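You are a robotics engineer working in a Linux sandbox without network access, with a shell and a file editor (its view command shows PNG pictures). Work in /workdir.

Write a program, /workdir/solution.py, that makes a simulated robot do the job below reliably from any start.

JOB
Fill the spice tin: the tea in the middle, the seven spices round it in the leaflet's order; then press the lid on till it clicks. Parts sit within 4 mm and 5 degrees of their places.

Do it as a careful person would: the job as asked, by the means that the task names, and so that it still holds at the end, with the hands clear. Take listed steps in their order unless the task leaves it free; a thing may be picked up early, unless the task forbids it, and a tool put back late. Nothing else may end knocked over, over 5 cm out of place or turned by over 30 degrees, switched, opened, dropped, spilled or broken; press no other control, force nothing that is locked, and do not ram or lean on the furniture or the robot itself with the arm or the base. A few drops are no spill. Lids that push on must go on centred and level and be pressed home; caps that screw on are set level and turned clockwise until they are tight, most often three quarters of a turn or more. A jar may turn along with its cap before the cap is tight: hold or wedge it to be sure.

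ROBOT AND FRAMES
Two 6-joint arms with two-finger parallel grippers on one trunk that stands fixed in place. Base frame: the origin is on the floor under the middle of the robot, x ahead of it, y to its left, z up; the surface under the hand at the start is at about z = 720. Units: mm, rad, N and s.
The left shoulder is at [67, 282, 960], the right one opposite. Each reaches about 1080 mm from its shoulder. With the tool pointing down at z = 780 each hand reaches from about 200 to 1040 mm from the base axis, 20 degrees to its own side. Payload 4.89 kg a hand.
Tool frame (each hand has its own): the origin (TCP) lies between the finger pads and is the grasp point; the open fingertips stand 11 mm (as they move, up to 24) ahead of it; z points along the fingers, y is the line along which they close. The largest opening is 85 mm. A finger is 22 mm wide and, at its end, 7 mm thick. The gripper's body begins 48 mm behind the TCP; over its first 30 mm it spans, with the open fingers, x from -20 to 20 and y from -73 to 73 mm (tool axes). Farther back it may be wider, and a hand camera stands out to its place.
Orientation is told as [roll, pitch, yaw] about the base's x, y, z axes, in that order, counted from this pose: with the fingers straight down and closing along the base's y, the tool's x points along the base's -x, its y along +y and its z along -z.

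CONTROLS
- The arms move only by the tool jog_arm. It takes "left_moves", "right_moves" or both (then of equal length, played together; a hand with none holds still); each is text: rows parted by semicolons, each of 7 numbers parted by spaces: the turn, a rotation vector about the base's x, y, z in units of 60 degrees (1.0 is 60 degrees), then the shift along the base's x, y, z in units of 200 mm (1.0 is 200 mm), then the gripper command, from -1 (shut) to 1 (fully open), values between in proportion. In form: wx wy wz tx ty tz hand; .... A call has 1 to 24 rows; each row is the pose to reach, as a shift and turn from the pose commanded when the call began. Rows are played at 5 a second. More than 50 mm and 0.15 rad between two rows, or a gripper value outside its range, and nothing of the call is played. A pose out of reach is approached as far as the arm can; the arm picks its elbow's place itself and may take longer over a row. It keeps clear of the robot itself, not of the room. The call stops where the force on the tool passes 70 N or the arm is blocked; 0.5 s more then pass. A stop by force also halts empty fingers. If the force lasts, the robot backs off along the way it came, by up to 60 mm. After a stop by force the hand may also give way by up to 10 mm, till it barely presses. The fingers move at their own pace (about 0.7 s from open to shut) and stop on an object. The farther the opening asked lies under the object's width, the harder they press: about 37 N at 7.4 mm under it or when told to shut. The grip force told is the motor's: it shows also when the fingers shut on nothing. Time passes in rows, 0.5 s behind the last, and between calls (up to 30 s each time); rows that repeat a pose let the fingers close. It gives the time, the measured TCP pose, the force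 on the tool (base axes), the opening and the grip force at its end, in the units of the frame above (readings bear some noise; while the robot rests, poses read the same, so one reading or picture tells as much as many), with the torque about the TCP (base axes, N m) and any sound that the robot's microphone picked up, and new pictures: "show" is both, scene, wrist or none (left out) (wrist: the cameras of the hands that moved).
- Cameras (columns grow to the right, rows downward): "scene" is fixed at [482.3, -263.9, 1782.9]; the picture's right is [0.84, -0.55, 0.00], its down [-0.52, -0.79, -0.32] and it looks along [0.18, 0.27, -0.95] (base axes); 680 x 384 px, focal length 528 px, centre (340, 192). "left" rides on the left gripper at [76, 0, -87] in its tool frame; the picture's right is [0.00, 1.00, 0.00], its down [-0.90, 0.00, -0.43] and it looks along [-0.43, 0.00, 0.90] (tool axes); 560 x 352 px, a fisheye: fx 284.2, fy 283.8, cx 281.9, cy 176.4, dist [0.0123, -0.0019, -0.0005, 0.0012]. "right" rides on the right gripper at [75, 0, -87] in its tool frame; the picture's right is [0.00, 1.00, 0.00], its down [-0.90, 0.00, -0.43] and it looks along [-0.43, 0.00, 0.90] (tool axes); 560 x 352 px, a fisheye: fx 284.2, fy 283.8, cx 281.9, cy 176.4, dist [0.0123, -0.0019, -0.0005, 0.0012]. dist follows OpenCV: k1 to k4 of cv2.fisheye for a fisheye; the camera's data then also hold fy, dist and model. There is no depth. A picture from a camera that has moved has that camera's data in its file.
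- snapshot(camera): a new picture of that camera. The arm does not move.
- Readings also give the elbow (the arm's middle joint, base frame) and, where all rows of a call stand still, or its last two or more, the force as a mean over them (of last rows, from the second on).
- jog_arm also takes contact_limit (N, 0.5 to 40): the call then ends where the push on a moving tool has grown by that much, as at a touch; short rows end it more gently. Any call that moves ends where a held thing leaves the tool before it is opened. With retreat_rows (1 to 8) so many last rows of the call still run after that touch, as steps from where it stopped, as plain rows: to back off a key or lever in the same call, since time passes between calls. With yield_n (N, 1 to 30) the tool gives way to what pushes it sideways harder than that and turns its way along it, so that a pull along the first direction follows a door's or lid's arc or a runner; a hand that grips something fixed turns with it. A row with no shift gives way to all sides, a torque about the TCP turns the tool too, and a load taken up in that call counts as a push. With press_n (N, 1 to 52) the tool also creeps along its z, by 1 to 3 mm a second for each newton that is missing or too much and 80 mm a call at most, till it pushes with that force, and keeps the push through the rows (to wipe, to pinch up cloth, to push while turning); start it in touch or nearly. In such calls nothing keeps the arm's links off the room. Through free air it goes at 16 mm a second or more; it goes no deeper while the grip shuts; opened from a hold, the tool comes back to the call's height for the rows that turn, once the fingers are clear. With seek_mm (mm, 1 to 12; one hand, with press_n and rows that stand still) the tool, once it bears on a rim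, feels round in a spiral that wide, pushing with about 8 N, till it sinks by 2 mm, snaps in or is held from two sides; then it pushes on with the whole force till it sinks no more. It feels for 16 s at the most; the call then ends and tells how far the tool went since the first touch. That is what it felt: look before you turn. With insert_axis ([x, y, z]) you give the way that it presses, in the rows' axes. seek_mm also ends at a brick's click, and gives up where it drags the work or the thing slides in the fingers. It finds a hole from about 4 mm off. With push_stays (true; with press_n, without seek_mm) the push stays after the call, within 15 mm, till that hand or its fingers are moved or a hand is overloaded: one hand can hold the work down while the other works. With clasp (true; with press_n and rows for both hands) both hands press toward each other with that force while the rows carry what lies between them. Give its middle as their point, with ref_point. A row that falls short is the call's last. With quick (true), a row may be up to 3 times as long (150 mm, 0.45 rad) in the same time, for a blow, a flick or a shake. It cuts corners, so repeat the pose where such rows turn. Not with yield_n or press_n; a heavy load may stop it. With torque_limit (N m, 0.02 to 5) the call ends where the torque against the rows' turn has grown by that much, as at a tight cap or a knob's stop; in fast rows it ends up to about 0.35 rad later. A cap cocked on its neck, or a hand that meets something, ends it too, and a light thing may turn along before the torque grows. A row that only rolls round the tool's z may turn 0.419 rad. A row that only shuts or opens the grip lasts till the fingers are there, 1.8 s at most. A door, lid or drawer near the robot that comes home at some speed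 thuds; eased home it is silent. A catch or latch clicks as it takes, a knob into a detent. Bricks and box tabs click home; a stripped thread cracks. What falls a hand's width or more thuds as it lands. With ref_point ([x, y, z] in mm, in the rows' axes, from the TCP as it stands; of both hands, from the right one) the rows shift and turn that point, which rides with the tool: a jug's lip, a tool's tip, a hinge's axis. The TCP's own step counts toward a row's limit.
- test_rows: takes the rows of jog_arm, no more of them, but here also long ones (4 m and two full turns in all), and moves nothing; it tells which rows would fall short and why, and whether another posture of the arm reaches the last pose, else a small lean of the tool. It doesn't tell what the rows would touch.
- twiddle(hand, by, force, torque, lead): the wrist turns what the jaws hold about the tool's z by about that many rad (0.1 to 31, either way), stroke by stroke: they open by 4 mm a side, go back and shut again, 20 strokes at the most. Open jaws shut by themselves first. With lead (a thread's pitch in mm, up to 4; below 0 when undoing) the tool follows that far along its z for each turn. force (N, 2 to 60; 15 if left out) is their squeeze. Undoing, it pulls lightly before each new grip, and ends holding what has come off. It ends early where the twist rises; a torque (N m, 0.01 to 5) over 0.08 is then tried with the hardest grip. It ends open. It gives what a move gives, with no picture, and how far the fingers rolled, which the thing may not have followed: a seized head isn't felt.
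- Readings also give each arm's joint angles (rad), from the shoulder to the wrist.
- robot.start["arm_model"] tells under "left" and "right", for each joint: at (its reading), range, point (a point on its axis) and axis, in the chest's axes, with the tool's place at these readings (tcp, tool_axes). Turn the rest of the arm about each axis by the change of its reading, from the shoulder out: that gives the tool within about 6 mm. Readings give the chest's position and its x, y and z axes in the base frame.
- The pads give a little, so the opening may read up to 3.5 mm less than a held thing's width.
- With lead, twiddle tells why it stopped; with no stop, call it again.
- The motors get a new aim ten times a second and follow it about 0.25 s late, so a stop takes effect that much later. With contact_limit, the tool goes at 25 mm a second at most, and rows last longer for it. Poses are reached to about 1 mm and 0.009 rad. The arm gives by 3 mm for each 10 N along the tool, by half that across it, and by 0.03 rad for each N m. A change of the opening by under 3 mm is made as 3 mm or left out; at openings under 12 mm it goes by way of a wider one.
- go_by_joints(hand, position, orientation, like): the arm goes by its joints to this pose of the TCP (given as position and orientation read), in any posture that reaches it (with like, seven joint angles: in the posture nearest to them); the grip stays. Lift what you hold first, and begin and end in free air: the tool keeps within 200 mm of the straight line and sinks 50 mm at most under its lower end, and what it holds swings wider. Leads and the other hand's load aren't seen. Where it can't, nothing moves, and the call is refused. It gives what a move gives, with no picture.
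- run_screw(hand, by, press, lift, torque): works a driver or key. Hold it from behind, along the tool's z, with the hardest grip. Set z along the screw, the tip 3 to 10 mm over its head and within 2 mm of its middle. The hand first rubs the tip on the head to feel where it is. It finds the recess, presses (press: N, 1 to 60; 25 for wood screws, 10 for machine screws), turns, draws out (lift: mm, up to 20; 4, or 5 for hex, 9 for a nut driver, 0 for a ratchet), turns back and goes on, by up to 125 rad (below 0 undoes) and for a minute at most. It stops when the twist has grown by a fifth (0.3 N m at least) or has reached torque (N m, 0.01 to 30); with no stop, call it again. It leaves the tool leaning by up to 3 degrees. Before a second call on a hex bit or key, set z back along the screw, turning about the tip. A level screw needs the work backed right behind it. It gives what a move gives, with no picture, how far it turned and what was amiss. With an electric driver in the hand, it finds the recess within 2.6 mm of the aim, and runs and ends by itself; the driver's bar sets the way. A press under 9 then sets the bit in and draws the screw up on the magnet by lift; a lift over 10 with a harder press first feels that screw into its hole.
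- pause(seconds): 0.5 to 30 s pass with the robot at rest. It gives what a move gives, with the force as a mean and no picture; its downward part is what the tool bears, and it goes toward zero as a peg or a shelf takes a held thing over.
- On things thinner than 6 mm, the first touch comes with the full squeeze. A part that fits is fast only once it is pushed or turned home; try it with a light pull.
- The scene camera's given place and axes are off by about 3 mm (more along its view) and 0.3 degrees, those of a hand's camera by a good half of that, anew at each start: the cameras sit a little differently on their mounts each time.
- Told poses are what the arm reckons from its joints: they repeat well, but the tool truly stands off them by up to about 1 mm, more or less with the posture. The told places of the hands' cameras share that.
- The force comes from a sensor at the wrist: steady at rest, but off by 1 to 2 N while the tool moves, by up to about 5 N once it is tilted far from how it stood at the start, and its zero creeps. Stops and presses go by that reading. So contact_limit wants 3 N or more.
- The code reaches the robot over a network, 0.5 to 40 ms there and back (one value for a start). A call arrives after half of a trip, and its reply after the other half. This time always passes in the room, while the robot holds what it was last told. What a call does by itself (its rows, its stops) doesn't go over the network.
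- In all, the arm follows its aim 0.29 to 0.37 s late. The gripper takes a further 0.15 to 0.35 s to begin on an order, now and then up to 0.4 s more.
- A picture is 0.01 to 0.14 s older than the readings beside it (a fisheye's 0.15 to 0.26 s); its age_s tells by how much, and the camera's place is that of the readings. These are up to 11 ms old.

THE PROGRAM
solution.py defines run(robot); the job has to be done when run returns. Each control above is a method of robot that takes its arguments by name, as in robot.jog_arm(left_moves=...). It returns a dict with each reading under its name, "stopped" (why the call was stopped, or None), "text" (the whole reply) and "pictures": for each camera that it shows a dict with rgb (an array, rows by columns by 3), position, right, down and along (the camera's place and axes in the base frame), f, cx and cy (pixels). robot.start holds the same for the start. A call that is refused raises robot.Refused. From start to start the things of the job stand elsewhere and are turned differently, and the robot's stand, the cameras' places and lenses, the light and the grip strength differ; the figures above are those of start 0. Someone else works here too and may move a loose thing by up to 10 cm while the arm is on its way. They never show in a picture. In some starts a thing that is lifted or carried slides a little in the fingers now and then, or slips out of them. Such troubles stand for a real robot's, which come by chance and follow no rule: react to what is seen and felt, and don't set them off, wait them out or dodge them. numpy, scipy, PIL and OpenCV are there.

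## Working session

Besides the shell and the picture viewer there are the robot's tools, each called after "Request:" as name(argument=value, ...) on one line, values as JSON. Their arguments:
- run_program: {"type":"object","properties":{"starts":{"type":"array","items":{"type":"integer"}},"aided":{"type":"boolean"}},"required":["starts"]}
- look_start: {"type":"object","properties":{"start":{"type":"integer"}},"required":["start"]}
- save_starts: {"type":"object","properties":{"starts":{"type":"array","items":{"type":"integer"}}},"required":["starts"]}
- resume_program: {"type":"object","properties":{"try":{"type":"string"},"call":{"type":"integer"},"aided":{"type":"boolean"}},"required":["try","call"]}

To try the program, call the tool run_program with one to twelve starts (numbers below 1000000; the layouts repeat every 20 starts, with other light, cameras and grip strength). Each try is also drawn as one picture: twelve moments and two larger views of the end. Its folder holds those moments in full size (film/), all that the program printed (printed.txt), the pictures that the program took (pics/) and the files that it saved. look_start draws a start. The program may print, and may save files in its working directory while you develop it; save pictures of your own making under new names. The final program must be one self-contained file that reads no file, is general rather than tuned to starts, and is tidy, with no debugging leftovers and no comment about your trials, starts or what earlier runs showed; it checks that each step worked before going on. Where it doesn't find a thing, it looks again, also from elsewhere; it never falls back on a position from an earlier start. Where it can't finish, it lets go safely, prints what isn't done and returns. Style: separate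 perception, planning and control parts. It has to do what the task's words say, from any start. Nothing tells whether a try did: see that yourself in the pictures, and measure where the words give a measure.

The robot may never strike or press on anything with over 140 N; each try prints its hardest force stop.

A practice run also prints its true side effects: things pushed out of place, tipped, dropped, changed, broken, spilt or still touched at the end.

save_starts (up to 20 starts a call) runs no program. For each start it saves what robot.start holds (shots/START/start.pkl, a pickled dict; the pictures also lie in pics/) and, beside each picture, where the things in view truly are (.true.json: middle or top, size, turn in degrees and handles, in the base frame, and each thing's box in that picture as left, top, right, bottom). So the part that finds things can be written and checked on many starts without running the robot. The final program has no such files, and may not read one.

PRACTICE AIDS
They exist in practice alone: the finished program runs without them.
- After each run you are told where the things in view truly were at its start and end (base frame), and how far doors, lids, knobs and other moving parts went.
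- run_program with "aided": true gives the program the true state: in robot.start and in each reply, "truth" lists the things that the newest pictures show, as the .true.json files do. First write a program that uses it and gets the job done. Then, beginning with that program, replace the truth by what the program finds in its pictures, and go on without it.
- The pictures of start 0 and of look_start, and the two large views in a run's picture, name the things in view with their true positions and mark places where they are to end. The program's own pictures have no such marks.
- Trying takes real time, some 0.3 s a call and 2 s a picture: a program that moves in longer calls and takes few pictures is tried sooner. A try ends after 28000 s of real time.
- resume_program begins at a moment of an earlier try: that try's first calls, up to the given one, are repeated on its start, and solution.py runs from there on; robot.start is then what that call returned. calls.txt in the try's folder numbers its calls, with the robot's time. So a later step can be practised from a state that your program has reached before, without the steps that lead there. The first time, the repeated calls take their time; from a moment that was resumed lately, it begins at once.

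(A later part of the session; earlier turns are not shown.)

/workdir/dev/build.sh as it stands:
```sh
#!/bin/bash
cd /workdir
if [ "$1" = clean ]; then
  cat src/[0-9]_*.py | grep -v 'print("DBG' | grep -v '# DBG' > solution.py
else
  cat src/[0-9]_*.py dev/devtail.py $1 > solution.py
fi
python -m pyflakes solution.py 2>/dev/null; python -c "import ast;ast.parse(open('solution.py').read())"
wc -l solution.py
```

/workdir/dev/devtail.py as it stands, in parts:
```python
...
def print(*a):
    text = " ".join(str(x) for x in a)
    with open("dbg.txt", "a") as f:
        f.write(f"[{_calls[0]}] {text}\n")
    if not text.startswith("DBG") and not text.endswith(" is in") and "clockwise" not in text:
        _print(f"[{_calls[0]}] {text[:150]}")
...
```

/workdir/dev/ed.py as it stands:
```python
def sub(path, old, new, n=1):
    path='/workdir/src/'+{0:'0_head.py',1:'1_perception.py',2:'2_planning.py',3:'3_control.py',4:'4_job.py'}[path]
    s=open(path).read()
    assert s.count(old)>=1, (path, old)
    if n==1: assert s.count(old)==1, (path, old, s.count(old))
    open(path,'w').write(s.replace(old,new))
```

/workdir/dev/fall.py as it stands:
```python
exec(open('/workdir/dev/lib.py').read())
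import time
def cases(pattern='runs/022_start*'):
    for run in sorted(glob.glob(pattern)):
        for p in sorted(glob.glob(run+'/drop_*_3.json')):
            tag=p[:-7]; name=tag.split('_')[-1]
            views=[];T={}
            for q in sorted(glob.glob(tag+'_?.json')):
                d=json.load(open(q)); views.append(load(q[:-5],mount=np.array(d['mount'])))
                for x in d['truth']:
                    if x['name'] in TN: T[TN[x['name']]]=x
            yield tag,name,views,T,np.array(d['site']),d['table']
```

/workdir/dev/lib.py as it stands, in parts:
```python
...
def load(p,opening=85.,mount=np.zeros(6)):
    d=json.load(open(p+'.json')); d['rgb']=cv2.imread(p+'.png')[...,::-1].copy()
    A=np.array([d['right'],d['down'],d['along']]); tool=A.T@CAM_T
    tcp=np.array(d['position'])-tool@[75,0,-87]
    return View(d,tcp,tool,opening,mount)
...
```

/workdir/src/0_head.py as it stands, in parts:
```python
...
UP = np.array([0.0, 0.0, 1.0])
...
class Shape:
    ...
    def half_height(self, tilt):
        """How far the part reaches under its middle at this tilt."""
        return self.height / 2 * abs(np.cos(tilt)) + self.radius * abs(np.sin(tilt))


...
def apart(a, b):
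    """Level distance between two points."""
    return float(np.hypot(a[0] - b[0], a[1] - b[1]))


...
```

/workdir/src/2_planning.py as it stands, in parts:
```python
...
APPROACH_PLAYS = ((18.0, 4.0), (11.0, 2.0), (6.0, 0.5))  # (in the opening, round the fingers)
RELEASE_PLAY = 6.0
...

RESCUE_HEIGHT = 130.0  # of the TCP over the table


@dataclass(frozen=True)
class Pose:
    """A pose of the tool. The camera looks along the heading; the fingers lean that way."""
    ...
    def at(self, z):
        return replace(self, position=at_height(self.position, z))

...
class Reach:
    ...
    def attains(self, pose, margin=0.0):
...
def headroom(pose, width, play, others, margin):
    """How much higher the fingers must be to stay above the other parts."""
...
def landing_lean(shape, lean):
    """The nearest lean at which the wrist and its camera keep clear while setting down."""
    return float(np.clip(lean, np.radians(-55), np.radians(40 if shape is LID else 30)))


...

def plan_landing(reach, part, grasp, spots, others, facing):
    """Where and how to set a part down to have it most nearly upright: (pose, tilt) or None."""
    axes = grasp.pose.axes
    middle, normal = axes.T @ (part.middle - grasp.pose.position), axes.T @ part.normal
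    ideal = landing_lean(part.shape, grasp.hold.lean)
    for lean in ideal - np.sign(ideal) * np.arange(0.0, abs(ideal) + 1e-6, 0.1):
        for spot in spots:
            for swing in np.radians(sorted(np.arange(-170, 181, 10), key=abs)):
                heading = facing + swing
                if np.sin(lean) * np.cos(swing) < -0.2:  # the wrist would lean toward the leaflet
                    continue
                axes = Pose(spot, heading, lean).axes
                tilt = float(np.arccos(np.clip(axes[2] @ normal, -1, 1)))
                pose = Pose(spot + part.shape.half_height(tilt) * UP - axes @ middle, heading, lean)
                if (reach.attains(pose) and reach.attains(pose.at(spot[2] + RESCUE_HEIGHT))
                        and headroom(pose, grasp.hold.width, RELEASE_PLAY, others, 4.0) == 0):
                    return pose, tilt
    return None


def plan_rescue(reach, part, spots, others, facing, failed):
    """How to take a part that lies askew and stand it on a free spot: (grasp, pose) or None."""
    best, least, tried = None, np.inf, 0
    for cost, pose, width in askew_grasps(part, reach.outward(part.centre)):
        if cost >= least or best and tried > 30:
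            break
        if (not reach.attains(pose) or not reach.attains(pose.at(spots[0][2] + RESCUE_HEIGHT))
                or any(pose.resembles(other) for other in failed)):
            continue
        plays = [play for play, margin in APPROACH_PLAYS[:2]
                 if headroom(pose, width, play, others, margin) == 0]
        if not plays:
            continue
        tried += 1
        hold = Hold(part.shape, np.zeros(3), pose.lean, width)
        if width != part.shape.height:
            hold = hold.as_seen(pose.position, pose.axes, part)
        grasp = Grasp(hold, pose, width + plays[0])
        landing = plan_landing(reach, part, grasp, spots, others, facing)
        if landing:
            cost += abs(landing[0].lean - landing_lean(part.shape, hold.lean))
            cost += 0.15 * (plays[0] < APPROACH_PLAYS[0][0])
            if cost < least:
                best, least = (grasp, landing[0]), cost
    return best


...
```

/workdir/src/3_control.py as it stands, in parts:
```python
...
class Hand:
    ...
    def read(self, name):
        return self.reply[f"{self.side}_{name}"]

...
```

```bash
cd /workdir; sed -n 308,382p src/4_job.py; cat src/3_control.py; ls runs/028_start27 runs/028_start27/film; ls runs/028_start27/pics | head -60
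```

```text
            lost -= set(self.note(view, list(lost))[0])
            if not lost:
                break
            print("DBG lost", lost)
        lost |= {name for name in inside if not self.stands_flat(name, self.parts[name])}
        if lost:
            self.astray |= lost
            raise Setback(f"not seen standing in the tin: {', '.join(sorted(lost))}")
        turns = [np.exp(-1j * self.bearings[name]) * flat(self.parts[name].centre - tin.centre)
                 for name in inside if name != "tea"]
        if turns and apart(tin.centre, before) > 15.0:
            self.ring_turn = float(np.angle(np.sum(turns)))
        self.tin_known = True

    def off_seat(self, name):
        return apart(self.parts[name].centre, self.seat(name))

    # ---- taking and setting down -----------------------------------------------------

    def carry_pose(self, centre, heading):
        z = self.table_z + TIN.top + CARRY_GAP + self.hold.shape.height
        return self.hold.pose_for(at_height(centre, z + 8 * (self.hold.shape is LID)), heading)

    def holding(self):
        return self.hand.opening > self.hold.width - 8.0

    def take(self, name, grasp, play):
        """Come down round a part, to within `play` of the grasp, and grip it."""
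        self.hand.move(grasp.pose.raised(45.0))
        self.hand.move(grasp.pose, step=5.0, touch=TOUCH, rest=1)
        if self.hand.position[2] > grasp.pose.position[2] + play:
            print("DBG stop", (self.hand.position - grasp.pose.position).round(1), self.hand.opening, self.hand.read("ft_force"), self.hand.read("torque"), self.hand.reply["stopped"])
            self.astray.add(name)
            raise Setback(f"the fingers met something on their way to the {name}")
        self.hand.grip(0.0)
        if abs(self.hand.opening - grasp.hold.width) > 4.0:
            print("DBG missed", self.hand.opening)
            self.hand.grip(grasp.opening)
            self.astray.add(name)
            raise Setback(f"the fingers missed the {name}")
        offset = self.hand.axes.T @ (self.parts[name].centre - self.hand.position)
        self.held, self.hold = name, replace(grasp.hold, offset=offset * [1, 0, 1])
        self.resting_pose = grasp.pose

    def pick(self, name):
        for _ in range(3):
            part = self.locate(name)
            for other in self.parts:
                if other != name and apart(self.parts[other].centre, part.centre) < 100:
                    self.remeasure(self.view, other, reach=5.0, z_slack=2.0)
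            grasp = plan_transfer(self.reach, part, self.seat(name), self.others(name), self.facing)
            if grasp is None:
                raise Setback(f"no way to take the {name} was found")
            view = self.look(grasp.pose.raised(45.0), grasp.opening)
            part = self.remeasure(view, name, reach=5.0, z_slack=2.0)
            if part:
                break
        else:
            raise Setback(f"the {name} does not stay in sight")
        pose = grasp.hold.pose_for(part.centre, grasp.pose.heading)
        self.homes.setdefault(name, part)
        print("DBG pick", name, dbg(self, name, part.centre), round(part.support, 2), round(part.seen, 2), part.colour.round(), "head", round(np.degrees(pose.heading)), "lean", round(np.degrees(pose.lean), 1), grasp.opening)
        self.take(name, replace(grasp, pose=pose), play=2.0)
        self.hand.move(self.carry_pose(part.centre, pose.heading), step=15.0)

    def check_hold(self, name, view):
        """See how the part lies in the fingers now; it may have slid."""
        if not self.holding():
            raise Setback(f"the {name} has left the fingers")
        expected = self.hold.circle_in(view)
        circle = trace_held(view, expected)
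        if circle is None:
            raise Setback(f"the {name} is not seen in the fingers")
        print("DBG hold", name, dbg(self, name, circle.centre), (view.tool.T @ (circle.centre - expected.centre)).round(1), round(np.degrees(self.hold.as_seen(view.tcp, view.tool, circle).lean - self.hold.lean), 1), round(np.degrees(np.arcsin((view.tool.T @ circle.normal)[1])), 1), round(circle.support, 2), round(circle.seen, 2), self.hand.opening)
        seen = self.hold.as_seen(view.tcp, view.tool, steadied(view, circle, expected))
# ======================================================================================
# Control
# ======================================================================================

class Setback(Exception):
    """A step did not work; it may be tried again."""


class Hand:
    """One arm with its gripper. Keeps track of the commanded pose that rows count from."""
    ROWS_PER_CALL = 18

    def __init__(self, robot, side):
        self.robot, self.side, self.reply = robot, side, robot.start
        self.command = FULL_OPENING
        self.mount = np.zeros(6)
        self.clicks = 0
        self.aim = self.position, self.axes
        self.pose = self.measured_pose(0.0)

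    def read(self, name):
        return self.reply[f"{self.side}_{name}"]

    @property
    def position(self):
        return np.array(self.read("position"), float)

    @property
    def axes(self):
        return Rotation.from_euler("xyz", self.read("orientation")).as_matrix() @ FINGERS_DOWN

    @property
    def opening(self):
        return float(self.read("width"))

    @property
    def upward_force(self):
        return float(self.reply.get(f"{self.side}_mean force", self.read("ft_force"))[2])

    def measured_pose(self, near_heading):
        axes = self.axes
        heading = near_heading + wrap(bearing(axes[:, 1]) - np.pi / 2 - near_heading)
        return Pose(self.position, heading,
                    float(np.arctan2(axes[:, 2] @ direction(heading), -axes[2, 2])))

    def move(self, target, opening=None, step=45.0, rest=0, touch=None, look=False,
             loaded=False):
        """Go straight to the target. Returns False if a touch of `touch` N ended the move.

        `loaded` tells that the tool is meant to fall short, as it does when pressing.
        """
        if opening is not None:
            self.command = opening
        start = self.pose
        count = int(np.ceil(max(
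            1, np.linalg.norm(target.position - start.position) / step,
            (abs(target.heading - start.heading) + abs(target.lean - start.lean)) / 0.13)))
        path = [start.toward(target, k / count) for k in range(1, count + 1)] + [target] * rest
        while path:
            rows, path = path[:self.ROWS_PER_CALL], path[self.ROWS_PER_CALL:]
            options = {"contact_limit": touch} if touch else {}
            if look and not path:
                options["show"] = "wrist"
            self._play(rows, options)
            stopped = self.reply["stopped"]
            if stopped:
                self._settle_on(start, target)
                if touch and "as much as was asked" in stopped:
                    return False
                raise Setback(f"the arm was stopped ({stopped.split(';')[0]})")
            if not loaded:
                self._trim_aim(settled=not path)
        return True

    def grip(self, opening):
        self.move(self.pose, opening, rest=2, loaded=True)

    def view(self):
        """The picture that came with the last move."""
        return View(self.reply["pictures"][self.side], self.position, self.axes, self.opening,
                    self.mount)

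    def _play(self, poses, options):
        position, axes = self.aim
        grip = 2 * self.command / FULL_OPENING - 1
        rows = [[*Rotation.from_matrix(pose.axes @ axes.T).as_rotvec() / np.radians(60),
                 *(pose.position - position) / 200, grip] for pose in poses]
        text = "; ".join(" ".join(f"{value:.5f}" for value in row) for row in rows)
        try:
            self.reply = self.robot.jog_arm(**{f"{self.side}_moves": text}, **options)
        except self.robot.Refused as refusal:
            raise Setback(f"a move was refused ({refusal})") from refusal
        self.pose, self.aim = poses[-1], (poses[-1].position, poses[-1].axes)
        self.clicks += any(word in str(self.reply.get("heard")) for word in ("snap", "click"))
        if self.reply.get("heard"): print("DBG heard", self.reply.get("heard"))  # DBG

    def _lag(self):
        position, axes = self.aim
        return self.position - position, Rotation.from_matrix(self.axes @ axes.T).as_rotvec()

    def _adopt_reading(self):
        self.pose, self.aim = self.measured_pose(self.pose.heading), (self.position, self.axes)

    def _settle_on(self, start, target):
        """After a stop, the commanded pose lies on the path, as far along as the tool got."""
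        way = target.position - start.position
        share = (self.position - start.position) @ way / max(way @ way, 1e-6)
        self.pose = start.toward(target, share)
        self.aim = self.pose.position, self.pose.axes
        shift, twist = self._lag()
        if np.linalg.norm(shift) > 2.5 or np.linalg.norm(twist) > 0.02:
            self._adopt_reading()

    def _trim_aim(self, settled):
        """The joints stick a little, so each reading corrects the tracked aim only in part."""
        shift, twist = self._lag()
        if np.linalg.norm(shift) > 12 or np.linalg.norm(twist) > 0.08:
            self._adopt_reading()
            raise Setback("the arm fell short of its aim")
        if settled:
            position, axes = self.aim
            self.aim = position + 0.2 * shift, turn(0.2 * twist) @ axes


runs/028_start27:
calls.txt
dbg.txt
film
film.png
pics
printed.txt
solution.py

runs/028_start27/film:
00_0s.png
01_29s.png
02_66s.png
03_97s.png
04_145s.png
05_185s.png
06_259s.png
07_326s.png
08_451s.png
09_560s.png
10_731s.png
11_801s.png
000_left.json
000_left.png
000_right.json
000_right.png
000_scene.json
000_scene.png
003_right.json
003_right.png
005_right.json
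005_right.png
006_right.json
006_right.png
007_right.json
007_right.png
009_right.json
009_right.png
010_right.json
010_right.png
015_right.json
015_right.png
016_right.json
016_right.png
017_right.json
017_right.png
019_right.json
019_right.png
020_right.json
020_right.png
031_right.json
031_right.png
035_right.json
035_right.png
036_right.json
036_right.png
037_right.json
037_right.png
039_right.json
039_right.png
040_right.json
040_right.png
049_right.json
049_right.png
051_right.json
051_right.png
053_right.json
053_right.png
054_right.json
054_right.png
062_right.json
062_right.png
065_right.json
065_right.png
066_right.json
066_right.png
068_right.json
068_right.png
074_right.json
074_right.png
077_right.json
077_right.png
```

```bash
cd /workdir; head -70 runs/028_start27/dbg.txt | cut -c1-220; sed -n 1,130p runs/028_start27/calls.txt | cut -c1-160 | awk 'NR>=36 && NR<=130' | head -60; cat dev/exp_slip.py; cat dev/sheet.py
```

```text
[8] DBG mount [0.82 1.17 1.76] [ 0.25  0.28 -0.47] 764.81 0.103 26
[12] the leaflet's order, clockwise: ginger, saffron, cardamom, turmeric, cinnamon, rose, pepper
[15] DBG pick tea err[0.3,0.1,0.8] 1.0 1.0 [66. 53. 48.] head 27 lean 15.0 76.0
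[19] setback: FAKE tea at r 4
[29] DBG fallen tea 0.68 [883.4  14.2 741.6] 3 34
[29] DBG mouth [-0.308, 0.0]
[29] DBG found tea err[-1.5,-0.4,-39.4] 177 False
[29] the tea lies askew; standing it up
[29] DBG rescue tea tilt 177 head -22 lean 25 76.0 hold -153 land [ 992. -168.  765.] 142 -55
[33] DBG stop [ 0.1 -0.5 29.5] 76.6 [0.5, 0.1, -0.2] [-0.06, 0.02, -0.08] stopped in row 6 (right hand): the force on the tool changed by as much as was asked; the commanded pose now lies on the row's line, as far along 
[33] setback: the fingers met something on their way to the tea
[39] DBG fallen tea 0.64 [882.3  13.7 740.9] 4 27
[39] DBG mouth [-0.199, 0.0]
[39] DBG found tea err[-1.9,-0.9,-40.1] 176 False
[39] the tea lies askew; standing it up
[39] DBG rescue tea tilt 176 head -37 lean 25 76.0 hold -153 land [ 992. -168.  765.] 142 -55
[43] DBG stop [-0.1  0.1 31.8] 76.6 [0.3, -0.2, 1.3] [-0.04, 0.06, -0.04] stopped in row 5 (right hand): the force on the tool changed by as much as was asked; the commanded pose now lies on the row's line, as far along 
[43] setback: the fingers met something on their way to the tea
[49] DBG fallen tea 0.65 [882.7  13.8 741. ] 4 23
[49] DBG mouth [-0.205, 0.0]
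[49] DBG found tea err[-1.4,-0.7,-39.9] 176 False
[49] the tea lies askew; standing it up
[49] DBG rescue tea tilt 176 head -27 lean 15 76.0 hold -163 land [ 991. -168.  767.] 142 -55
[52] DBG stop [ 0.6 -0.1 28.8] 76.6 [0.3, 0.2, 1.7] [-0.03, 0.07, -0.03] stopped in row 6 (right hand): the force on the tool changed by as much as was asked; the commanded pose now lies on the row's line, as far along a
[52] setback: the fingers met something on their way to the tea
[58] DBG fallen tea 0.62 [882.3  13.1 742.3] 4 42
[58] DBG mouth [-0.195, 0.0]
[58] DBG found tea err[-1.6,-1.8,-38.6] 176 False
[58] the tea lies askew; standing it up
[58] DBG rescue tea tilt 176 head -17 lean 10 69.0 hold -168 land [ 988. -162.  771.] 132 -55
[82] DBG fallen tea 0.98 [ 986.  -165.1  754.5] 89 -45
[82] DBG mouth [0.0, -0.022]
[82] DBG found tea err[13.4,-13.6,-19.3] 89 False
[82] the tea lies askew; standing it up
[82] DBG rescue tea tilt 89 head 139 lean -30 76.0 hold -119 land [ 994. -170.  769.] 142 -55
[110] DBG fallen tea 0.8 [1016.2 -186.7  754.3] 89 -39
[110] DBG mouth [0.0, 0.003]
[110] DBG found tea err[16.0,-12.6,-19.5] 89 False
[110] the tea lies askew; standing it up
[110] DBG rescue tea tilt 89 head 148 lean -30 76.0 hold -119 land [ 989. -166.  766.] 142 -55
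[138] DBG fallen tea 0.79 [1014.7 -188.2  754.4] 89 -41
[138] DBG mouth [0.0, 0.007]
[138] DBG found tea err[15.0,-12.7,-19.1] 89 False
[138] the tea lies askew; standing it up
[138] DBG rescue tea tilt 89 head 148 lean -30 76.0 hold -118 land [ 994. -170.  769.] 142 -55
[166] DBG fallen tea 0.84 [1010.3 -181.2  755.1] 92 148
[166] DBG mouth [0.002, 0.0]
[166] DBG found tea err[17.5,-10.1,-18.4] 88 False
[166] the tea lies askew; standing it up
[166] DBG rescue tea tilt 88 head 148 lean -30 76.0 hold -118 land [ 994. -170.  769.] 142 -55
[194] DBG fallen tea 0.77 [1014.  -184.3  754.7] 91 143
[194] DBG mouth [0.004, 0.0]
[194] DBG found tea err[16.1,-11.8,-18.9] 89 False
[194] the tea lies askew; standing it up
[194] DBG rescue tea tilt 89 head 148 lean -30 76.0 hold -119 land [ 994. -170.  769.] 142 -55
[212] setback: the tea does not stand up
[223] DBG fallen tea 0.79 [1015.6 -185.9  754.7] 91 141
[223] DBG mouth [0.004, 0.0]
[223] DBG found tea err[15.3,-11.9,-18.9] 89 False
[223] the tea lies askew; standing it up
[223] DBG rescue tea tilt 89 head 148 lean -30 76.0 hold -119 land [ 989. -166.  766.] 142 -55
[251] DBG fallen tea 0.82 [1015.  -187.6  754.5] 89 -40
[251] DBG mouth [0.0, 0.006]
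[251] DBG found tea err[15.6,-12.8,-19.1] 89 False
[251] the tea lies askew; standing it up
[251] DBG rescue tea tilt 89 head 148 lean -30 76.0 hold -119 land [ 994. -170.  769.] 142 -55
[279] DBG fallen tea 0.78 [1015.8 -184.9  754.7] 93 143
[279] DBG mouth [0.002, 0.0]
[279] DBG found tea err[16.9,-12.3,-18.3] 87 False
[279] the tea lies askew; standing it up
36 92.4 s jog_arm
37 93.7 s jog_arm
38 97.0 s jog_arm
39 99.7 s jog_arm
40 102.3 s jog_arm
41 111.0 s jog_arm
42 111.9 s jog_arm
43 113.0 s jog_arm
44 114.6 s jog_arm
45 115.6 s jog_arm
46 119.7 s jog_arm
47 121.0 s jog_arm
48 124.3 s jog_arm
49 127.0 s jog_arm
50 129.7 s jog_arm
51 137.7 s jog_arm
52 138.8 s jog_arm
53 140.5 s jog_arm
54 141.5 s jog_arm
55 145.0 s jog_arm
56 146.3 s jog_arm
57 149.6 s jog_arm
58 152.2 s jog_arm
59 154.9 s jog_arm
60 163.4 s jog_arm
61 164.3 s jog_arm
62 167.0 s jog_arm
63 168.6 s jog_arm
64 170.5 s jog_arm
65 174.8 s jog_arm
66 176.2 s jog_arm
67 178.6 s jog_arm
68 182.8 s jog_arm
69 184.6 s jog_arm
70 186.3 s jog_arm
71 187.3 s jog_arm
72 188.4 s jog_arm
73 191.5 s jog_arm
74 192.9 s jog_arm
75 195.1 s jog_arm
76 196.3 s jog_arm
77 197.6 s jog_arm
78 198.9 s jog_arm
79 200.7 s jog_arm
80 202.0 s jog_arm
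81 205.5 s jog_arm
82 208.2 s jog_arm
83 210.8 s jog_arm
84 216.3 s jog_arm
85 217.5 s jog_arm
86 218.8 s jog_arm
87 220.1 s jog_arm
88 221.3 s jog_arm
89 223.2 s jog_arm
90 224.0 s jog_arm
91 226.7 s jog_arm
92 228.6 s jog_arm
93 230.4 s jog_arm
94 232.1 s jog_arm
95 234.4 s jog_arm


import random
MODE = "POTS"
_hover = Job.hover
def truth_of(job, name):
    t = job.hand.reply.get("truth") or []; t = t.get("things", []) if isinstance(t, dict) else t
    names = {"tin": "spice tin", "tea": "tea leaf pot", "lid": "window lid", "rose": "rose petal pot"}
    return [(x["centre"], x.get("tilt")) for x in t if x["name"] == names.get(name, name + " pot")]


def hover_with_slip(self, name):
    if not hasattr(self, "rnd"):
        self.rnd = random.Random(int(self.robot.start["pictures"]["right"]["rgb"].sum()) + SEED)
        self.victims = set(self.rnd.sample(list(COLOURS), NPOTS)) | ({"lid"} if self.rnd.random() < PLID else set())
    if name not in self.victims:
        return _hover(self, name)
    self.victims.remove(name)
    hand = self.hand
    target, _ = self.plan_setting_down(name)
    start, tin = hand.pose, self.parts["tin"].centre
    count = int(np.ceil(max(np.linalg.norm(target.position - start.position) / CARRY_STEP, abs(target.heading - start.heading) / 0.13)))
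    path = [start.toward(target, k / count) for k in range(1, count + 1)] + [target] * 4
    want = self.rnd.uniform(*(RANGE if name != "lid" else (0, 220)))
    k = next((i for i, p in enumerate(path) if apart(p.position, tin) < want), count)
    poses = path[:k + 4][-24:]
    position, axes = hand.aim
    rows = [[*Rotation.from_matrix(p.axes @ axes.T).as_rotvec() / np.radians(60), *(p.position - position) / 200,
             -1 if i < k - LEAD else 2 * (self.hold.width + 14) / 85 - 1] for i, p in enumerate(poses)]
    hand.reply = self.robot.jog_arm(right_moves="; ".join(" ".join(f"{v:.5f}" for v in r) for r in rows))
    hand._adopt_reading()
    raise Setback(f"FAKE {name} at r {apart(hand.position, tin):.0f}")
Job.hover = hover_with_slip
import sys, cv2, numpy as np
out=sys.argv[1]; cols=int(sys.argv[2]); sc=float(sys.argv[3]); fs=sys.argv[4:]
ims=[]
for f in fs:
    im=cv2.imread(f); im=cv2.resize(im,None,fx=sc,fy=sc,interpolation=cv2.INTER_CUBIC if sc>1 else cv2.INTER_AREA)
    cv2.putText(im,'/'.join(f.split('/')[-3::2])[:-4],(4,14),0,0.45,(0,255,255),1); ims.append(im)
H=max(i.shape[0] for i in ims); W=max(i.shape[1] for i in ims)
ims=[cv2.copyMakeBorder(i,0,H-i.shape[0],0,W-i.shape[1],0) for i in ims]
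while len(ims)%cols: ims.append(np.zeros_like(ims[0]))
cv2.imwrite(out,np.vstack([np.hstack(ims[i:i+cols]) for i in range(0,len(ims),cols)]))
```

View /workdir/runs/028_start27/film.png

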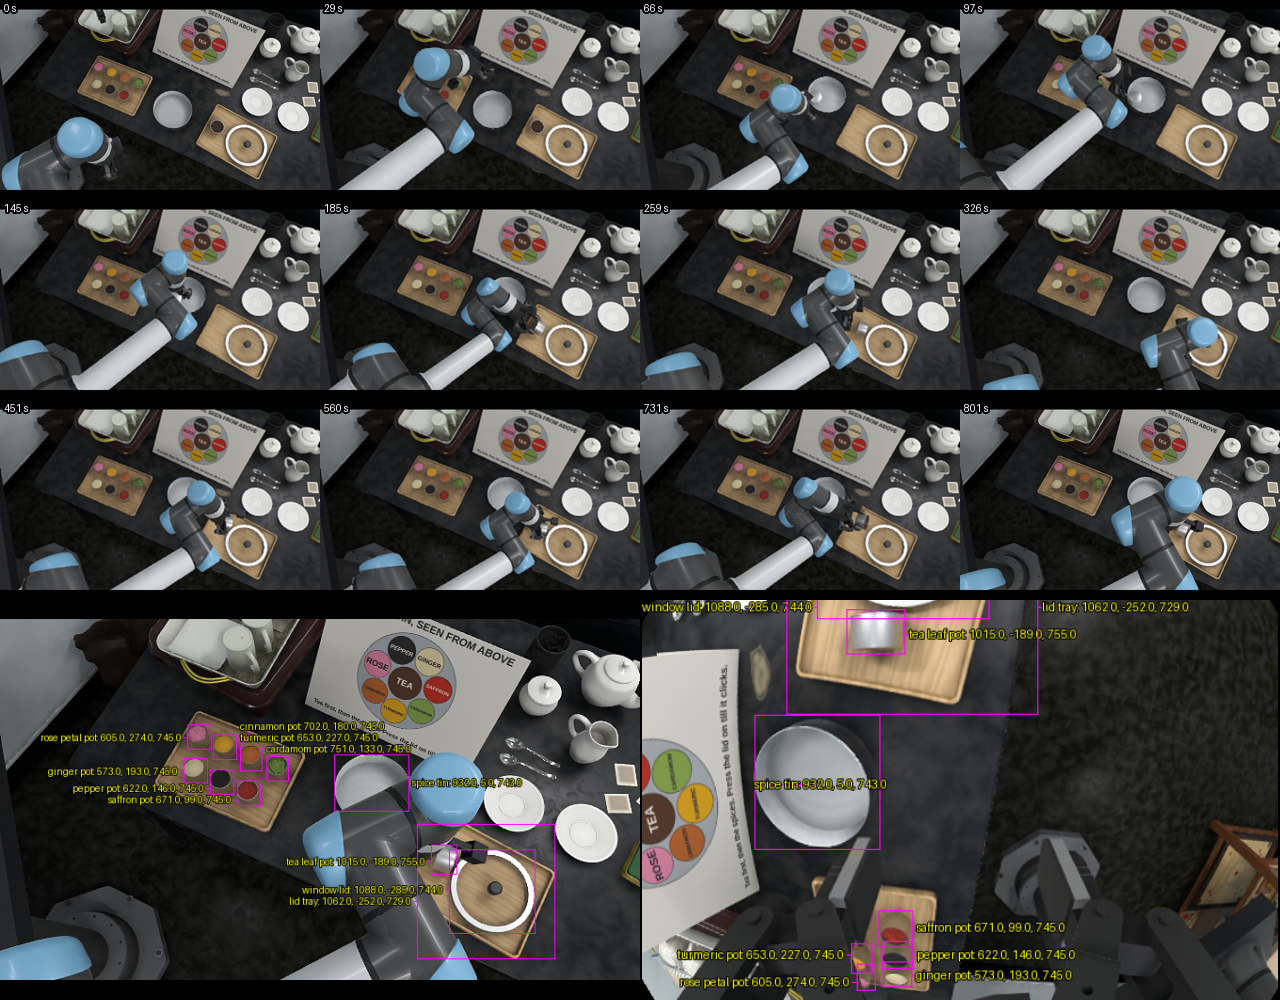

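```bash
cd /workdir; P=runs/028_start27/pics; python3 dev/sheet.py /tmp/s.png 3 0.75 $P/017_right.png $P/019_right.png $P/020_right.png $P/031_right.png $P/035_right.png $P/036_right.png; sed -n 17,36p runs/028_start27/calls.txt; cat runs/028_start27/printed.txt | tail -20 | cut -c1-300
```

```text
17 43.7 s jog_arm
18 45.6 s jog_arm
19 47.1 s jog_arm
20 49.5 s jog_arm
21 51.4 s jog_arm
22 52.3 s jog_arm
23 54.2 s jog_arm
24 55.5 s jog_arm
25 59.7 s jog_arm
26 60.8 s jog_arm
27 63.5 s jog_arm
28 66.1 s jog_arm
29 68.8 s jog_arm
30 71.7 s jog_arm
31 83.1 s jog_arm
32 85.0 s jog_arm
33 86.0 s jog_arm
34 87.7 s jog_arm
35 88.8 s jog_arm
36 92.4 s jog_arm
[33] setback: the fingers met something on their way to the tea
[39] the tea lies askew; standing it up
[43] setback: the fingers met something on their way to the tea
[49] the tea lies askew; standing it up
[52] setback: the fingers met something on their way to the tea
[58] the tea lies askew; standing it up
[82] the tea lies askew; standing it up
[110] the tea lies askew; standing it up
[138] the tea lies askew; standing it up
[166] the tea lies askew; standing it up
[194] the tea lies askew; standing it up
[212] setback: the tea does not stand up
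[223] the tea lies askew; standing it up
[251] the tea lies askew; standing it up
[279] the tea lies askew; standing it up
[307] the tea lies askew; standing it up
[335] the tea lies askew; standing it up
[363] the tea lies askew; standing it up
[381] setback: the tea does not stand up
[381] not done (too many setbacks): the lid is not pressed home; pots not in the tin: turmeric, cardamom, saffron, ginger, pepper, rose, cinnamon, tea
```

View /tmp/s.png

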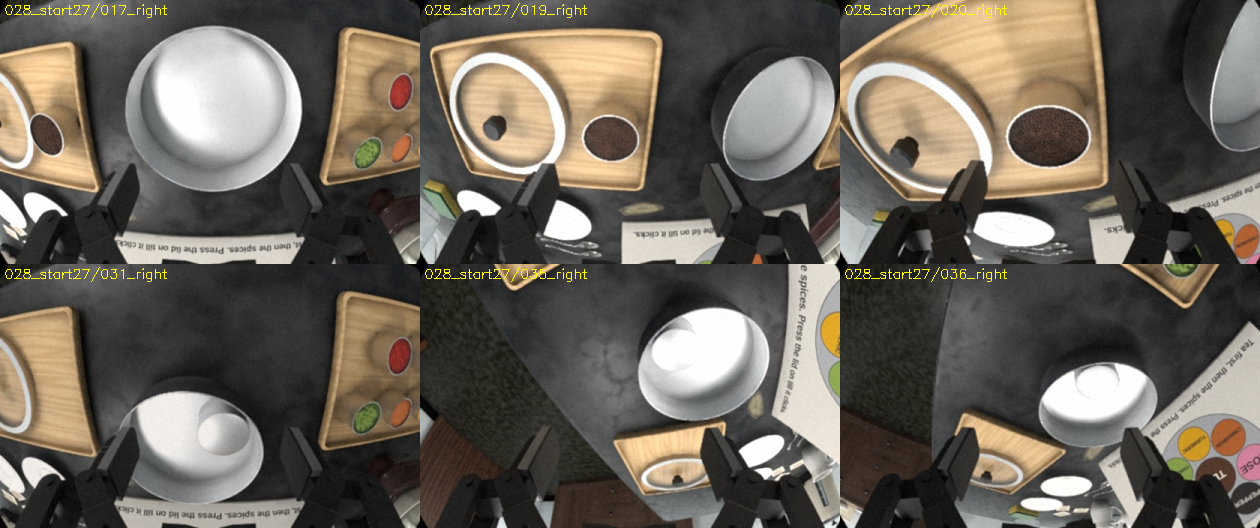

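```bash
cd /workdir; export OMP_NUM_THREADS=1; python3 - <<'E'
import json,glob,numpy as np
for s in range(20):
    T={}
    for f in glob.glob(f'shots/{s}/pics/*.true.json')+glob.glob(f'shots/{s}/*.true.json'):
        d=json.load(open(f)); d=d.get('things',d) if isinstance(d,dict) else d
        for t in d: T[t['name']]=t
    if s==0: print({k:v for k,v in T['lid tray'].items()}, list(T))
    c=lambda n: np.array(T[n].get('centre') or T[n].get('middle'))
    try:
        tr=c('lid tray'); st=c('spice tray'); u=(tr-st)[:2]; u/=np.linalg.norm(u); f=np.array([-u[1],u[0]])
        rel=lambda p,o: np.array([(p-o)[:2]@u,(p-o)[:2]@f]).round()
        R=lambda p: round(np.hypot(p[0]-60,p[1]+420))
        print(s,'tea',rel(c('tea leaf pot'),tr),R(c('tea leaf pot')),'lid',rel(c('window lid'),tr),R(c('window lid')),'tin',rel(c('spice tin'),tr),R(c('spice tin')),'sp',[tuple(rel(c(n),st).astype(int).tolist()) for n in T if n.endswith('pot') and 'tea' not in n])
    except KeyError as e: print(s,'missing',e)
E
```

```text
Traceback (most recent call last):
  File "<stdin>", line 7, in <module>
KeyError: 'lid tray'
```

```bash
cd /workdir; cat dev/t19.py; grep -n "^def \|^class \|    def " src/1_perception.py
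```

```text
exec(open('/workdir/dev/fall.py').read())
cache='/tmp/fallen.pkl'
C=pickle.load(open(cache,'rb')) if os.path.exists(cache) else {}
for tag,name,views,T,site,table in cases():
    if name not in T: continue
    s=int(tag.split('start')[1].split('/')[0])
    others=[Circle(SHAPES[n],np.array(x['centre'])+{'tin':23,'lid':-6}.get(n,19)*UP) for n,x in T.items() if n!=name and x['tilt']<10]
    if T[name]['tilt']<5 and T[name]['centre'][2]<750: continue
    if tag not in C:
        c=find_fallen(views,name,at_height(site,table),others,np.zeros(3)); C[tag]=(c.centre,c.normal); pickle.dump(C,open(cache,'wb'))
    part=Circle(SHAPES[name],*C[tag])
    start=pickle.load(open(f'shots/{s%20}/start.pkl','rb')); reach=Reach(start,'right'); H=truth(s)
    spots=[at_height(H[n],726) for n in (['lid'] if name=='lid' else ['tea',name]) if n in H]
    t=time.time(); plan=plan_rescue(reach,part,spots,others,0.78,[])
    d=np.degrees
    print(tag[9:],round(d(part.tilt)),round(apart(part.middle,T['tin']['centre'])),round(part.middle[2]),'->',plan and f"head {d(plan[0].pose.heading):.0f} lean {d(plan[0].pose.lean):.0f} open {plan[0].opening} hold {d(plan[0].hold.lean):.0f} z {plan[0].pose.position[2]:.0f} | land head {d(plan[1].heading):.0f} lean {d(plan[1].lean):.0f} z {plan[1].position[2]:.0f}",round(time.time()-t,1))
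5:class View:
8:    def __init__(self, picture, tcp, tool, opening, mount=np.zeros(6)):
22:    def mounted(self, mount):
27:    def _stretch(self, angle):
30:    def project(self, points):
37:    def rays(self, pixels):
47:    def sample(self, points):
54:    def pixel_size(self, point):
57:    def hide(self, points):
63:    def _hide_gripper(self, opening):
77:    def _remove_cast(self):
89:class Circle:
101:    def round_middle(cls, shape, middle, normal):
105:    def tilt(self):
109:    def foot(self):
113:    def middle(self):
116:    def spokes(self, count):
122:    def corners(self):
138:def spoke_scales(view, circle):
151:def edge_strength(view, circle, scales, reach):
169:def best_shift(view, circle, reach):
188:def edge_points(view, circle, window):
203:def radial_error(origin, rays, radii, centre, normal):
209:def trace(view, guess, reach=6.0, z_slack=5.0, tilt_slack=0.0, least_seen=0.4):
218:    def pose(x):
227:        def misfits(x):
231:        def errors(x):
246:def levelled(view, circle, levels):
255:def trace_held(view, expected):
270:def steadied(view, circle, expected):
280:def inside_colour(view, circle):
287:def colour_features(rgb):
295:def shade_gap(rgb, colour, exposures):
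302:def colour_gap(rgb, name):
306:def colour_name(rgb, names):
312:def has_colour_of(rgb, name):
320:def level_grid(middle, cell, half):
325:def edge_grain(view, points, spread=1.0):
340:def round_spots(view, shape, z):
356:def sightings(view, names, table_z):
367:def recognise(view, name, guess, **slacks):
373:class OutlineMatcher:
377:    def __init__(self, views, site, blur, count):
384:    def outline(self, part):
398:    def scores(self, part, shifts=np.zeros((1, 3))):
415:    def refine(self, part):
419:        def moved(x):
429:def resting_poses(shape, site):
441:def mouth_evidence(views, pot, name):
458:def find_fallen(views, name, site, others, hint):
486:def fit_mount(observations):
498:    def errors(x):
512:def colour_discs(view):
532:def read_diagram(view):
554:        def rays(drawn):
575:def lay_out_diagram(first, second):
```

```bash
cd /workdir; export OMP_NUM_THREADS=1; ls shots/0 shots/0/pics; cat shots/0/pics/000_scene.true.json | head -c 1500; grep -n "lid tray\|spice tray" runs/028_start27/printed.txt | head; cat dev/fall.py | head -30
```

```text
shots/0:
pics
start.pkl

shots/0/pics:
000_left.json
000_left.png
000_left.true.json
000_right.json
000_right.png
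000_right.true.json
000_scene.json
000_scene.png
000_scene.true.json
{"time_s": 0.0, "things": [{"name": "spice tin", "centre": [728.0, 16.0, 743.0], "size": [169.0, 169.0, 46.0], "yaw": 137.0, "tilt": 0, "foot_top_z": [720.0, 766.0], "box": [328, 146, 411, 229]}, {"name": "turmeric pot", "centre": [493.0, 192.0, 745.0], "size": [47.0, 47.0, 38.0], "yaw": -46.0, "tilt": 0, "foot_top_z": [726.0, 764.0], "box": [217, 164, 242, 191]}, {"name": "cardamom pot", "centre": [587.0, 94.0, 745.0], "size": [47.0, 47.0, 38.0], "yaw": 4.0, "tilt": 0, "foot_top_z": [726.0, 764.0], "box": [280, 178, 304, 205]}, {"name": "saffron pot", "centre": [506.0, 63.0, 745.0], "size": [47.0, 47.0, 38.0], "yaw": 54.0, "tilt": 0, "foot_top_z": [726.0, 764.0], "box": [253, 211, 278, 237]}, {"name": "ginger pot", "centre": [412.0, 161.0, 745.0], "size": [47.0, 47.0, 38.0], "yaw": 104.0, "tilt": 0, "foot_top_z": [726.0, 764.0], "box": [188, 196, 215, 222]}, {"name": "pepper pot", "centre": [459.0, 112.0, 745.0], "size": [47.0, 47.0, 38.0], "yaw": 154.0, "tilt": 0, "foot_top_z": [726.0, 764.0], "box": [220, 203, 246, 230]}, {"name": "rose petal pot", "centre": [446.0, 241.0, 745.0], "size": [47.0, 47.0, 38.0], "yaw": -156.0, "tilt": 0, "foot_top_z": [726.0, 764.0], "box": [185, 157, 212, 183]}, {"name": "cinnamon pot", "centre": [540.0, 143.0, 745.0], "size": [47.0, 47.0, 38.0], "yaw": -106.0, "tilt": 0, "foot_top_z": [726.0, 764.0], "box": [248, 171, 273, 198]}, {"name": "tea leaf pot", "centre": [787.0, -212.0, 745.0], "size": [58.0, 58.0, 38.0], "yaw": -48.0, "tilt": 0, "exec(open('/workdir/dev/lib.py').read())
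import time
def cases(pattern='runs/022_start*'):
    for run in sorted(glob.glob(pattern)):
        for p in sorted(glob.glob(run+'/drop_*_3.json')):
            tag=p[:-7]; name=tag.split('_')[-1]
            views=[];T={}
            for q in sorted(glob.glob(tag+'_?.json')):
                d=json.load(open(q)); views.append(load(q[:-5],mount=np.array(d['mount'])))
                for x in d['truth']:
                    if x['name'] in TN: T[TN[x['name']]]=x
            yield tag,name,views,T,np.array(d['site']),d['table']
```

```bash
cd /workdir; export OMP_NUM_THREADS=1; python3 - <<'E'
import json,glob,numpy as np
for s in range(20):
    T={}
    for f in glob.glob(f'shots/{s}/pics/*.true.json'):
        for t in json.load(open(f))['things']: T[t['name']]=t
    if s==0: print(list(T))
    c=lambda n: np.array(T[n].get('centre'))
    try:
        tin=c('spice tin'); a=np.radians(T['spice tin']['yaw']); 
        sp=[n for n in T if n.endswith('pot') and 'tea' not in n]
        u=(c('ginger pot')-c('saffron pot'))[:2]; u/=-np.linalg.norm(u); f=np.array([-u[1],u[0]])
        rel=lambda p,o: tuple(np.array([(p-o)[:2]@u,(p-o)[:2]@f]).round().astype(int).tolist())
        R=lambda p: round(np.hypot(p[0]-60,p[1]+420))
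        print(s,'tea',rel(c('tea leaf pot'),tin),R(c('tea leaf pot')),'lid',rel(c('window lid'),tin),R(c('window lid')),'tin',R(tin),'tea-lid',rel(c('tea leaf pot'),c('window lid')),'sp',sorted(R(c(n)) for n in sp)[::6])
    except KeyError as e: print(s,'missing',e)
E
```

```text
['spice tin', 'turmeric pot', 'cardamom pot', 'saffron pot', 'ginger pot', 'pepper pot', 'rose petal pot', 'cinnamon pot', 'tea leaf pot', 'window lid', 'mug', 'paper napkin']
0 tea (205, -115) 756 lid (346, -95) 848 tin 798 tea-lid (-141, -20) sp [657, 765]
1 tea (204, -38) 939 lid (345, -51) 995 tin 910 tea-lid (-141, 13) sp [784, 886]
2 tea (190, -43) 719 lid (332, -38) 802 tin 689 tea-lid (-142, -5) sp [592, 703]
3 tea (191, -58) 770 lid (331, -84) 852 tin 711 tea-lid (-140, 26) sp [645, 740]
4 tea (189, 11) 791 lid (331, 0) 866 tin 698 tea-lid (-142, 11) sp [649, 741]
5 tea (198, -83) 821 lid (340, -73) 908 tin 823 tea-lid (-142, -10) sp [710, 812]
6 tea (187, -82) 786 lid (328, -69) 867 tin 807 tea-lid (-141, -13) sp [718, 835]
7 tea (202, 4) 971 lid (343, -14) 1037 tin 878 tea-lid (-141, 18) sp [798, 885]
8 tea (194, -88) 820 lid (335, -103) 904 tin 798 tea-lid (-141, 15) sp [656, 745]
9 tea (204, 20) 849 lid (346, 37) 930 tin 770 tea-lid (-142, -17) sp [744, 855]
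10 tea (188, -48) 881 lid (330, -43) 958 tin 858 tea-lid (-141, -4) sp [748, 846]
11 tea (178, -49) 918 lid (320, -42) 996 tin 902 tea-lid (-142, -8) sp [757, 853]
12 tea (162, -31) 790 lid (302, -10) 883 tin 754 tea-lid (-140, -21) sp [651, 746]
13 tea (204, -4) 876 lid (346, -11) 936 tin 818 tea-lid (-142, 8) sp [752, 863]
14 tea (182, -27) 901 lid (323, -10) 967 tin 892 tea-lid (-141, -17) sp [726, 852]
15 tea (176, -61) 866 lid (314, -90) 929 tin 839 tea-lid (-139, 29) sp [743, 832]
16 tea (163, -87) 697 lid (305, -92) 769 tin 722 tea-lid (-142, 5) sp [603, 714]
17 tea (168, -59) 826 lid (309, -71) 896 tin 811 tea-lid (-141, 13) sp [759, 847]
18 tea (196, -50) 875 lid (338, -58) 954 tin 834 tea-lid (-142, 7) sp [740, 829]
19 tea (187, 1) 903 lid (329, 4) 977 tin 835 tea-lid (-142, -3) sp [743, 838]
```

```bash
cd /workdir; cp -r src src_before_landing; cat > /tmp/e.py <<'E'
exec(open('/workdir/dev/ed.py').read())
s=open('/workdir/src/2_planning.py').read()
a=s.index('def plan_landing'); b=s.index('def plan_rescue')
new='''def landing_cost(tilt, out):
    """A part rights itself from a small tilt; else it is best left on its side, near the arm."""
    return tilt if tilt < SELF_RIGHTING else max(tilt, 2.0) + 0.01 * tilt + out / 1000


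def plan_landing(reach, part, grasp, spots, others, facing):
    """Where and how to set a part down to get it most nearly upright: (pose, cost) or None."""
    axes = grasp.pose.axes
    middle, normal = axes.T @ (part.middle - grasp.pose.position), axes.T @ part.normal
    ideal = landing_lean(part.shape, grasp.hold.lean)
    options = []
    for lean in ideal - np.sign(ideal) * np.arange(0.0, abs(ideal) + 1e-6, 0.1):
        tilt = float(np.arccos(np.clip(Pose(UP, 0.0, lean).axes[2] @ normal, -1, 1)))
        options += [(landing_cost(tilt, apart(spot, reach.base)), lean, spot,
                     spot + part.shape.half_height(tilt) * UP) for spot in spots]
    for cost, lean, spot, landed in sorted(options, key=lambda option: option[0]):
        for swing in np.radians(sorted(np.arange(-170, 181, 10), key=abs)):
            if np.sin(lean) * np.cos(swing) < -0.2:  # the wrist would lean toward the leaflet
                continue
            pose = Pose(landed, facing + swing, lean)
            pose = replace(pose, position=landed - pose.axes @ middle)
            if (reach.attains(pose) and reach.attains(pose.at(spot[2] + RESCUE_HEIGHT))
                    and headroom(pose, grasp.hold.width, RELEASE_PLAY, others, 4.0) == 0):
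                return pose, cost
    return None


'''
open('/workdir/src/2_planning.py','w').write(s[:a]+new+s[b:])
sub(2,'''            cost += abs(landing[0].lean - landing_lean(part.shape, hold.lean))
            cost += 0.15 * (plays[0] < APPROACH_PLAYS[0][0])
''','''            cost += landing[1] + 0.3 * (plays[0] < APPROACH_PLAYS[0][0])
''')
sub(2,'''RESCUE_HEIGHT = 130.0  # of the TCP over the table
''','''RESCUE_HEIGHT = 130.0  # of the TCP over the table
SELF_RIGHTING = 0.75   # the greatest tilt from which a pot falls back on its foot
''')
E
python3 /tmp/e.py; export OMP_NUM_THREADS=1 OPENBLAS_NUM_THREADS=1; cat dev/lib.py | head -20; cp -r src /tmp/src_new; cp src_before_landing/* src/; dev/build.sh; python3 dev/t19.py > /tmp/old.txt; cp /tmp/src_new/* src/; dev/build.sh; python3 dev/t19.py > /tmp/new.txt; diff /tmp/old.txt /tmp/new.txt | cut -c1-170; wc -l /tmp/new.txt
```

```text
import sys, json, glob, pickle, os
exec(''.join(open(f).read() for f in sorted(glob.glob('/workdir/src/[0-9]_*.py'))))
np.set_printoptions(suppress=True,precision=2,linewidth=200)
R0 = np.diag([-1.0, 1.0, -1.0])
TN={'spice tin':'tin','tea leaf pot':'tea','window lid':'lid','rose petal pot':'rose',**{s+' pot':s for s in SPICES}}
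CAM_T=np.array([[0,1,0],[-0.9021,0,-0.4315],[-0.4315,0,0.9021]])
def load(p,opening=85.,mount=np.zeros(6)):
    d=json.load(open(p+'.json')); d['rgb']=cv2.imread(p+'.png')[...,::-1].copy()
    A=np.array([d['right'],d['down'],d['along']]); tool=A.T@CAM_T
    tcp=np.array(d['position'])-tool@[75,0,-87]
    return View(d,tcp,tool,opening,mount)
def truth(s):
    T={}
    for c in ('scene','left','right'):
        for x in json.load(open(f'/workdir/shots/{s%20}/pics/000_{c}.true.json'))['things']:
            if x['name'] in TN: T[TN[x['name']]]=np.array(x['centre'])
    return T
def draw(view,circles,sc=1):
    im=view.rgb.astype(np.uint8).copy(); im[view.free==0]=im[view.free==0]//2+np.array([0,0,70],np.uint8)
    im=cv2.resize(im,None,fx=sc,fy=sc,interpolation=cv2.INTER_CUBIC)
1892 solution.py
1899 solution.py
1c1
< start20/drop_cardamom 2 82 783 -> head 8 lean 0 open 65.0 hold 2 z 812 | land head 45 lean 2 z 774 0.1
---
> start20/drop_cardamom 2 82 783 -> head 3 lean 0 open 65.0 hold 2 z 812 | land head 45 lean 2 z 774 0.1
6c6
< start22/drop_saffron 88 59 747 -> head -10 lean 0 open 65.0 hold -88 z 760 | land head 125 lean -55 z 757 0.1
---
> start22/drop_saffron 88 59 747 -> head -10 lean 10 open 65.0 hold -78 z 761 | land head 125 lean -55 z 751 0.2
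18c18
< start29/drop_saffron 151 113 750 -> head -50 lean 25 open 65.0 hold -126 z 760 | land head 125 lean -55 z 763 0.0
---
> start29/drop_saffron 151 113 750 -> head -50 lean 25 open 65.0 hold -126 z 760 | land head 145 lean -55 z 763 0.1
23 /tmp/new.txt
```

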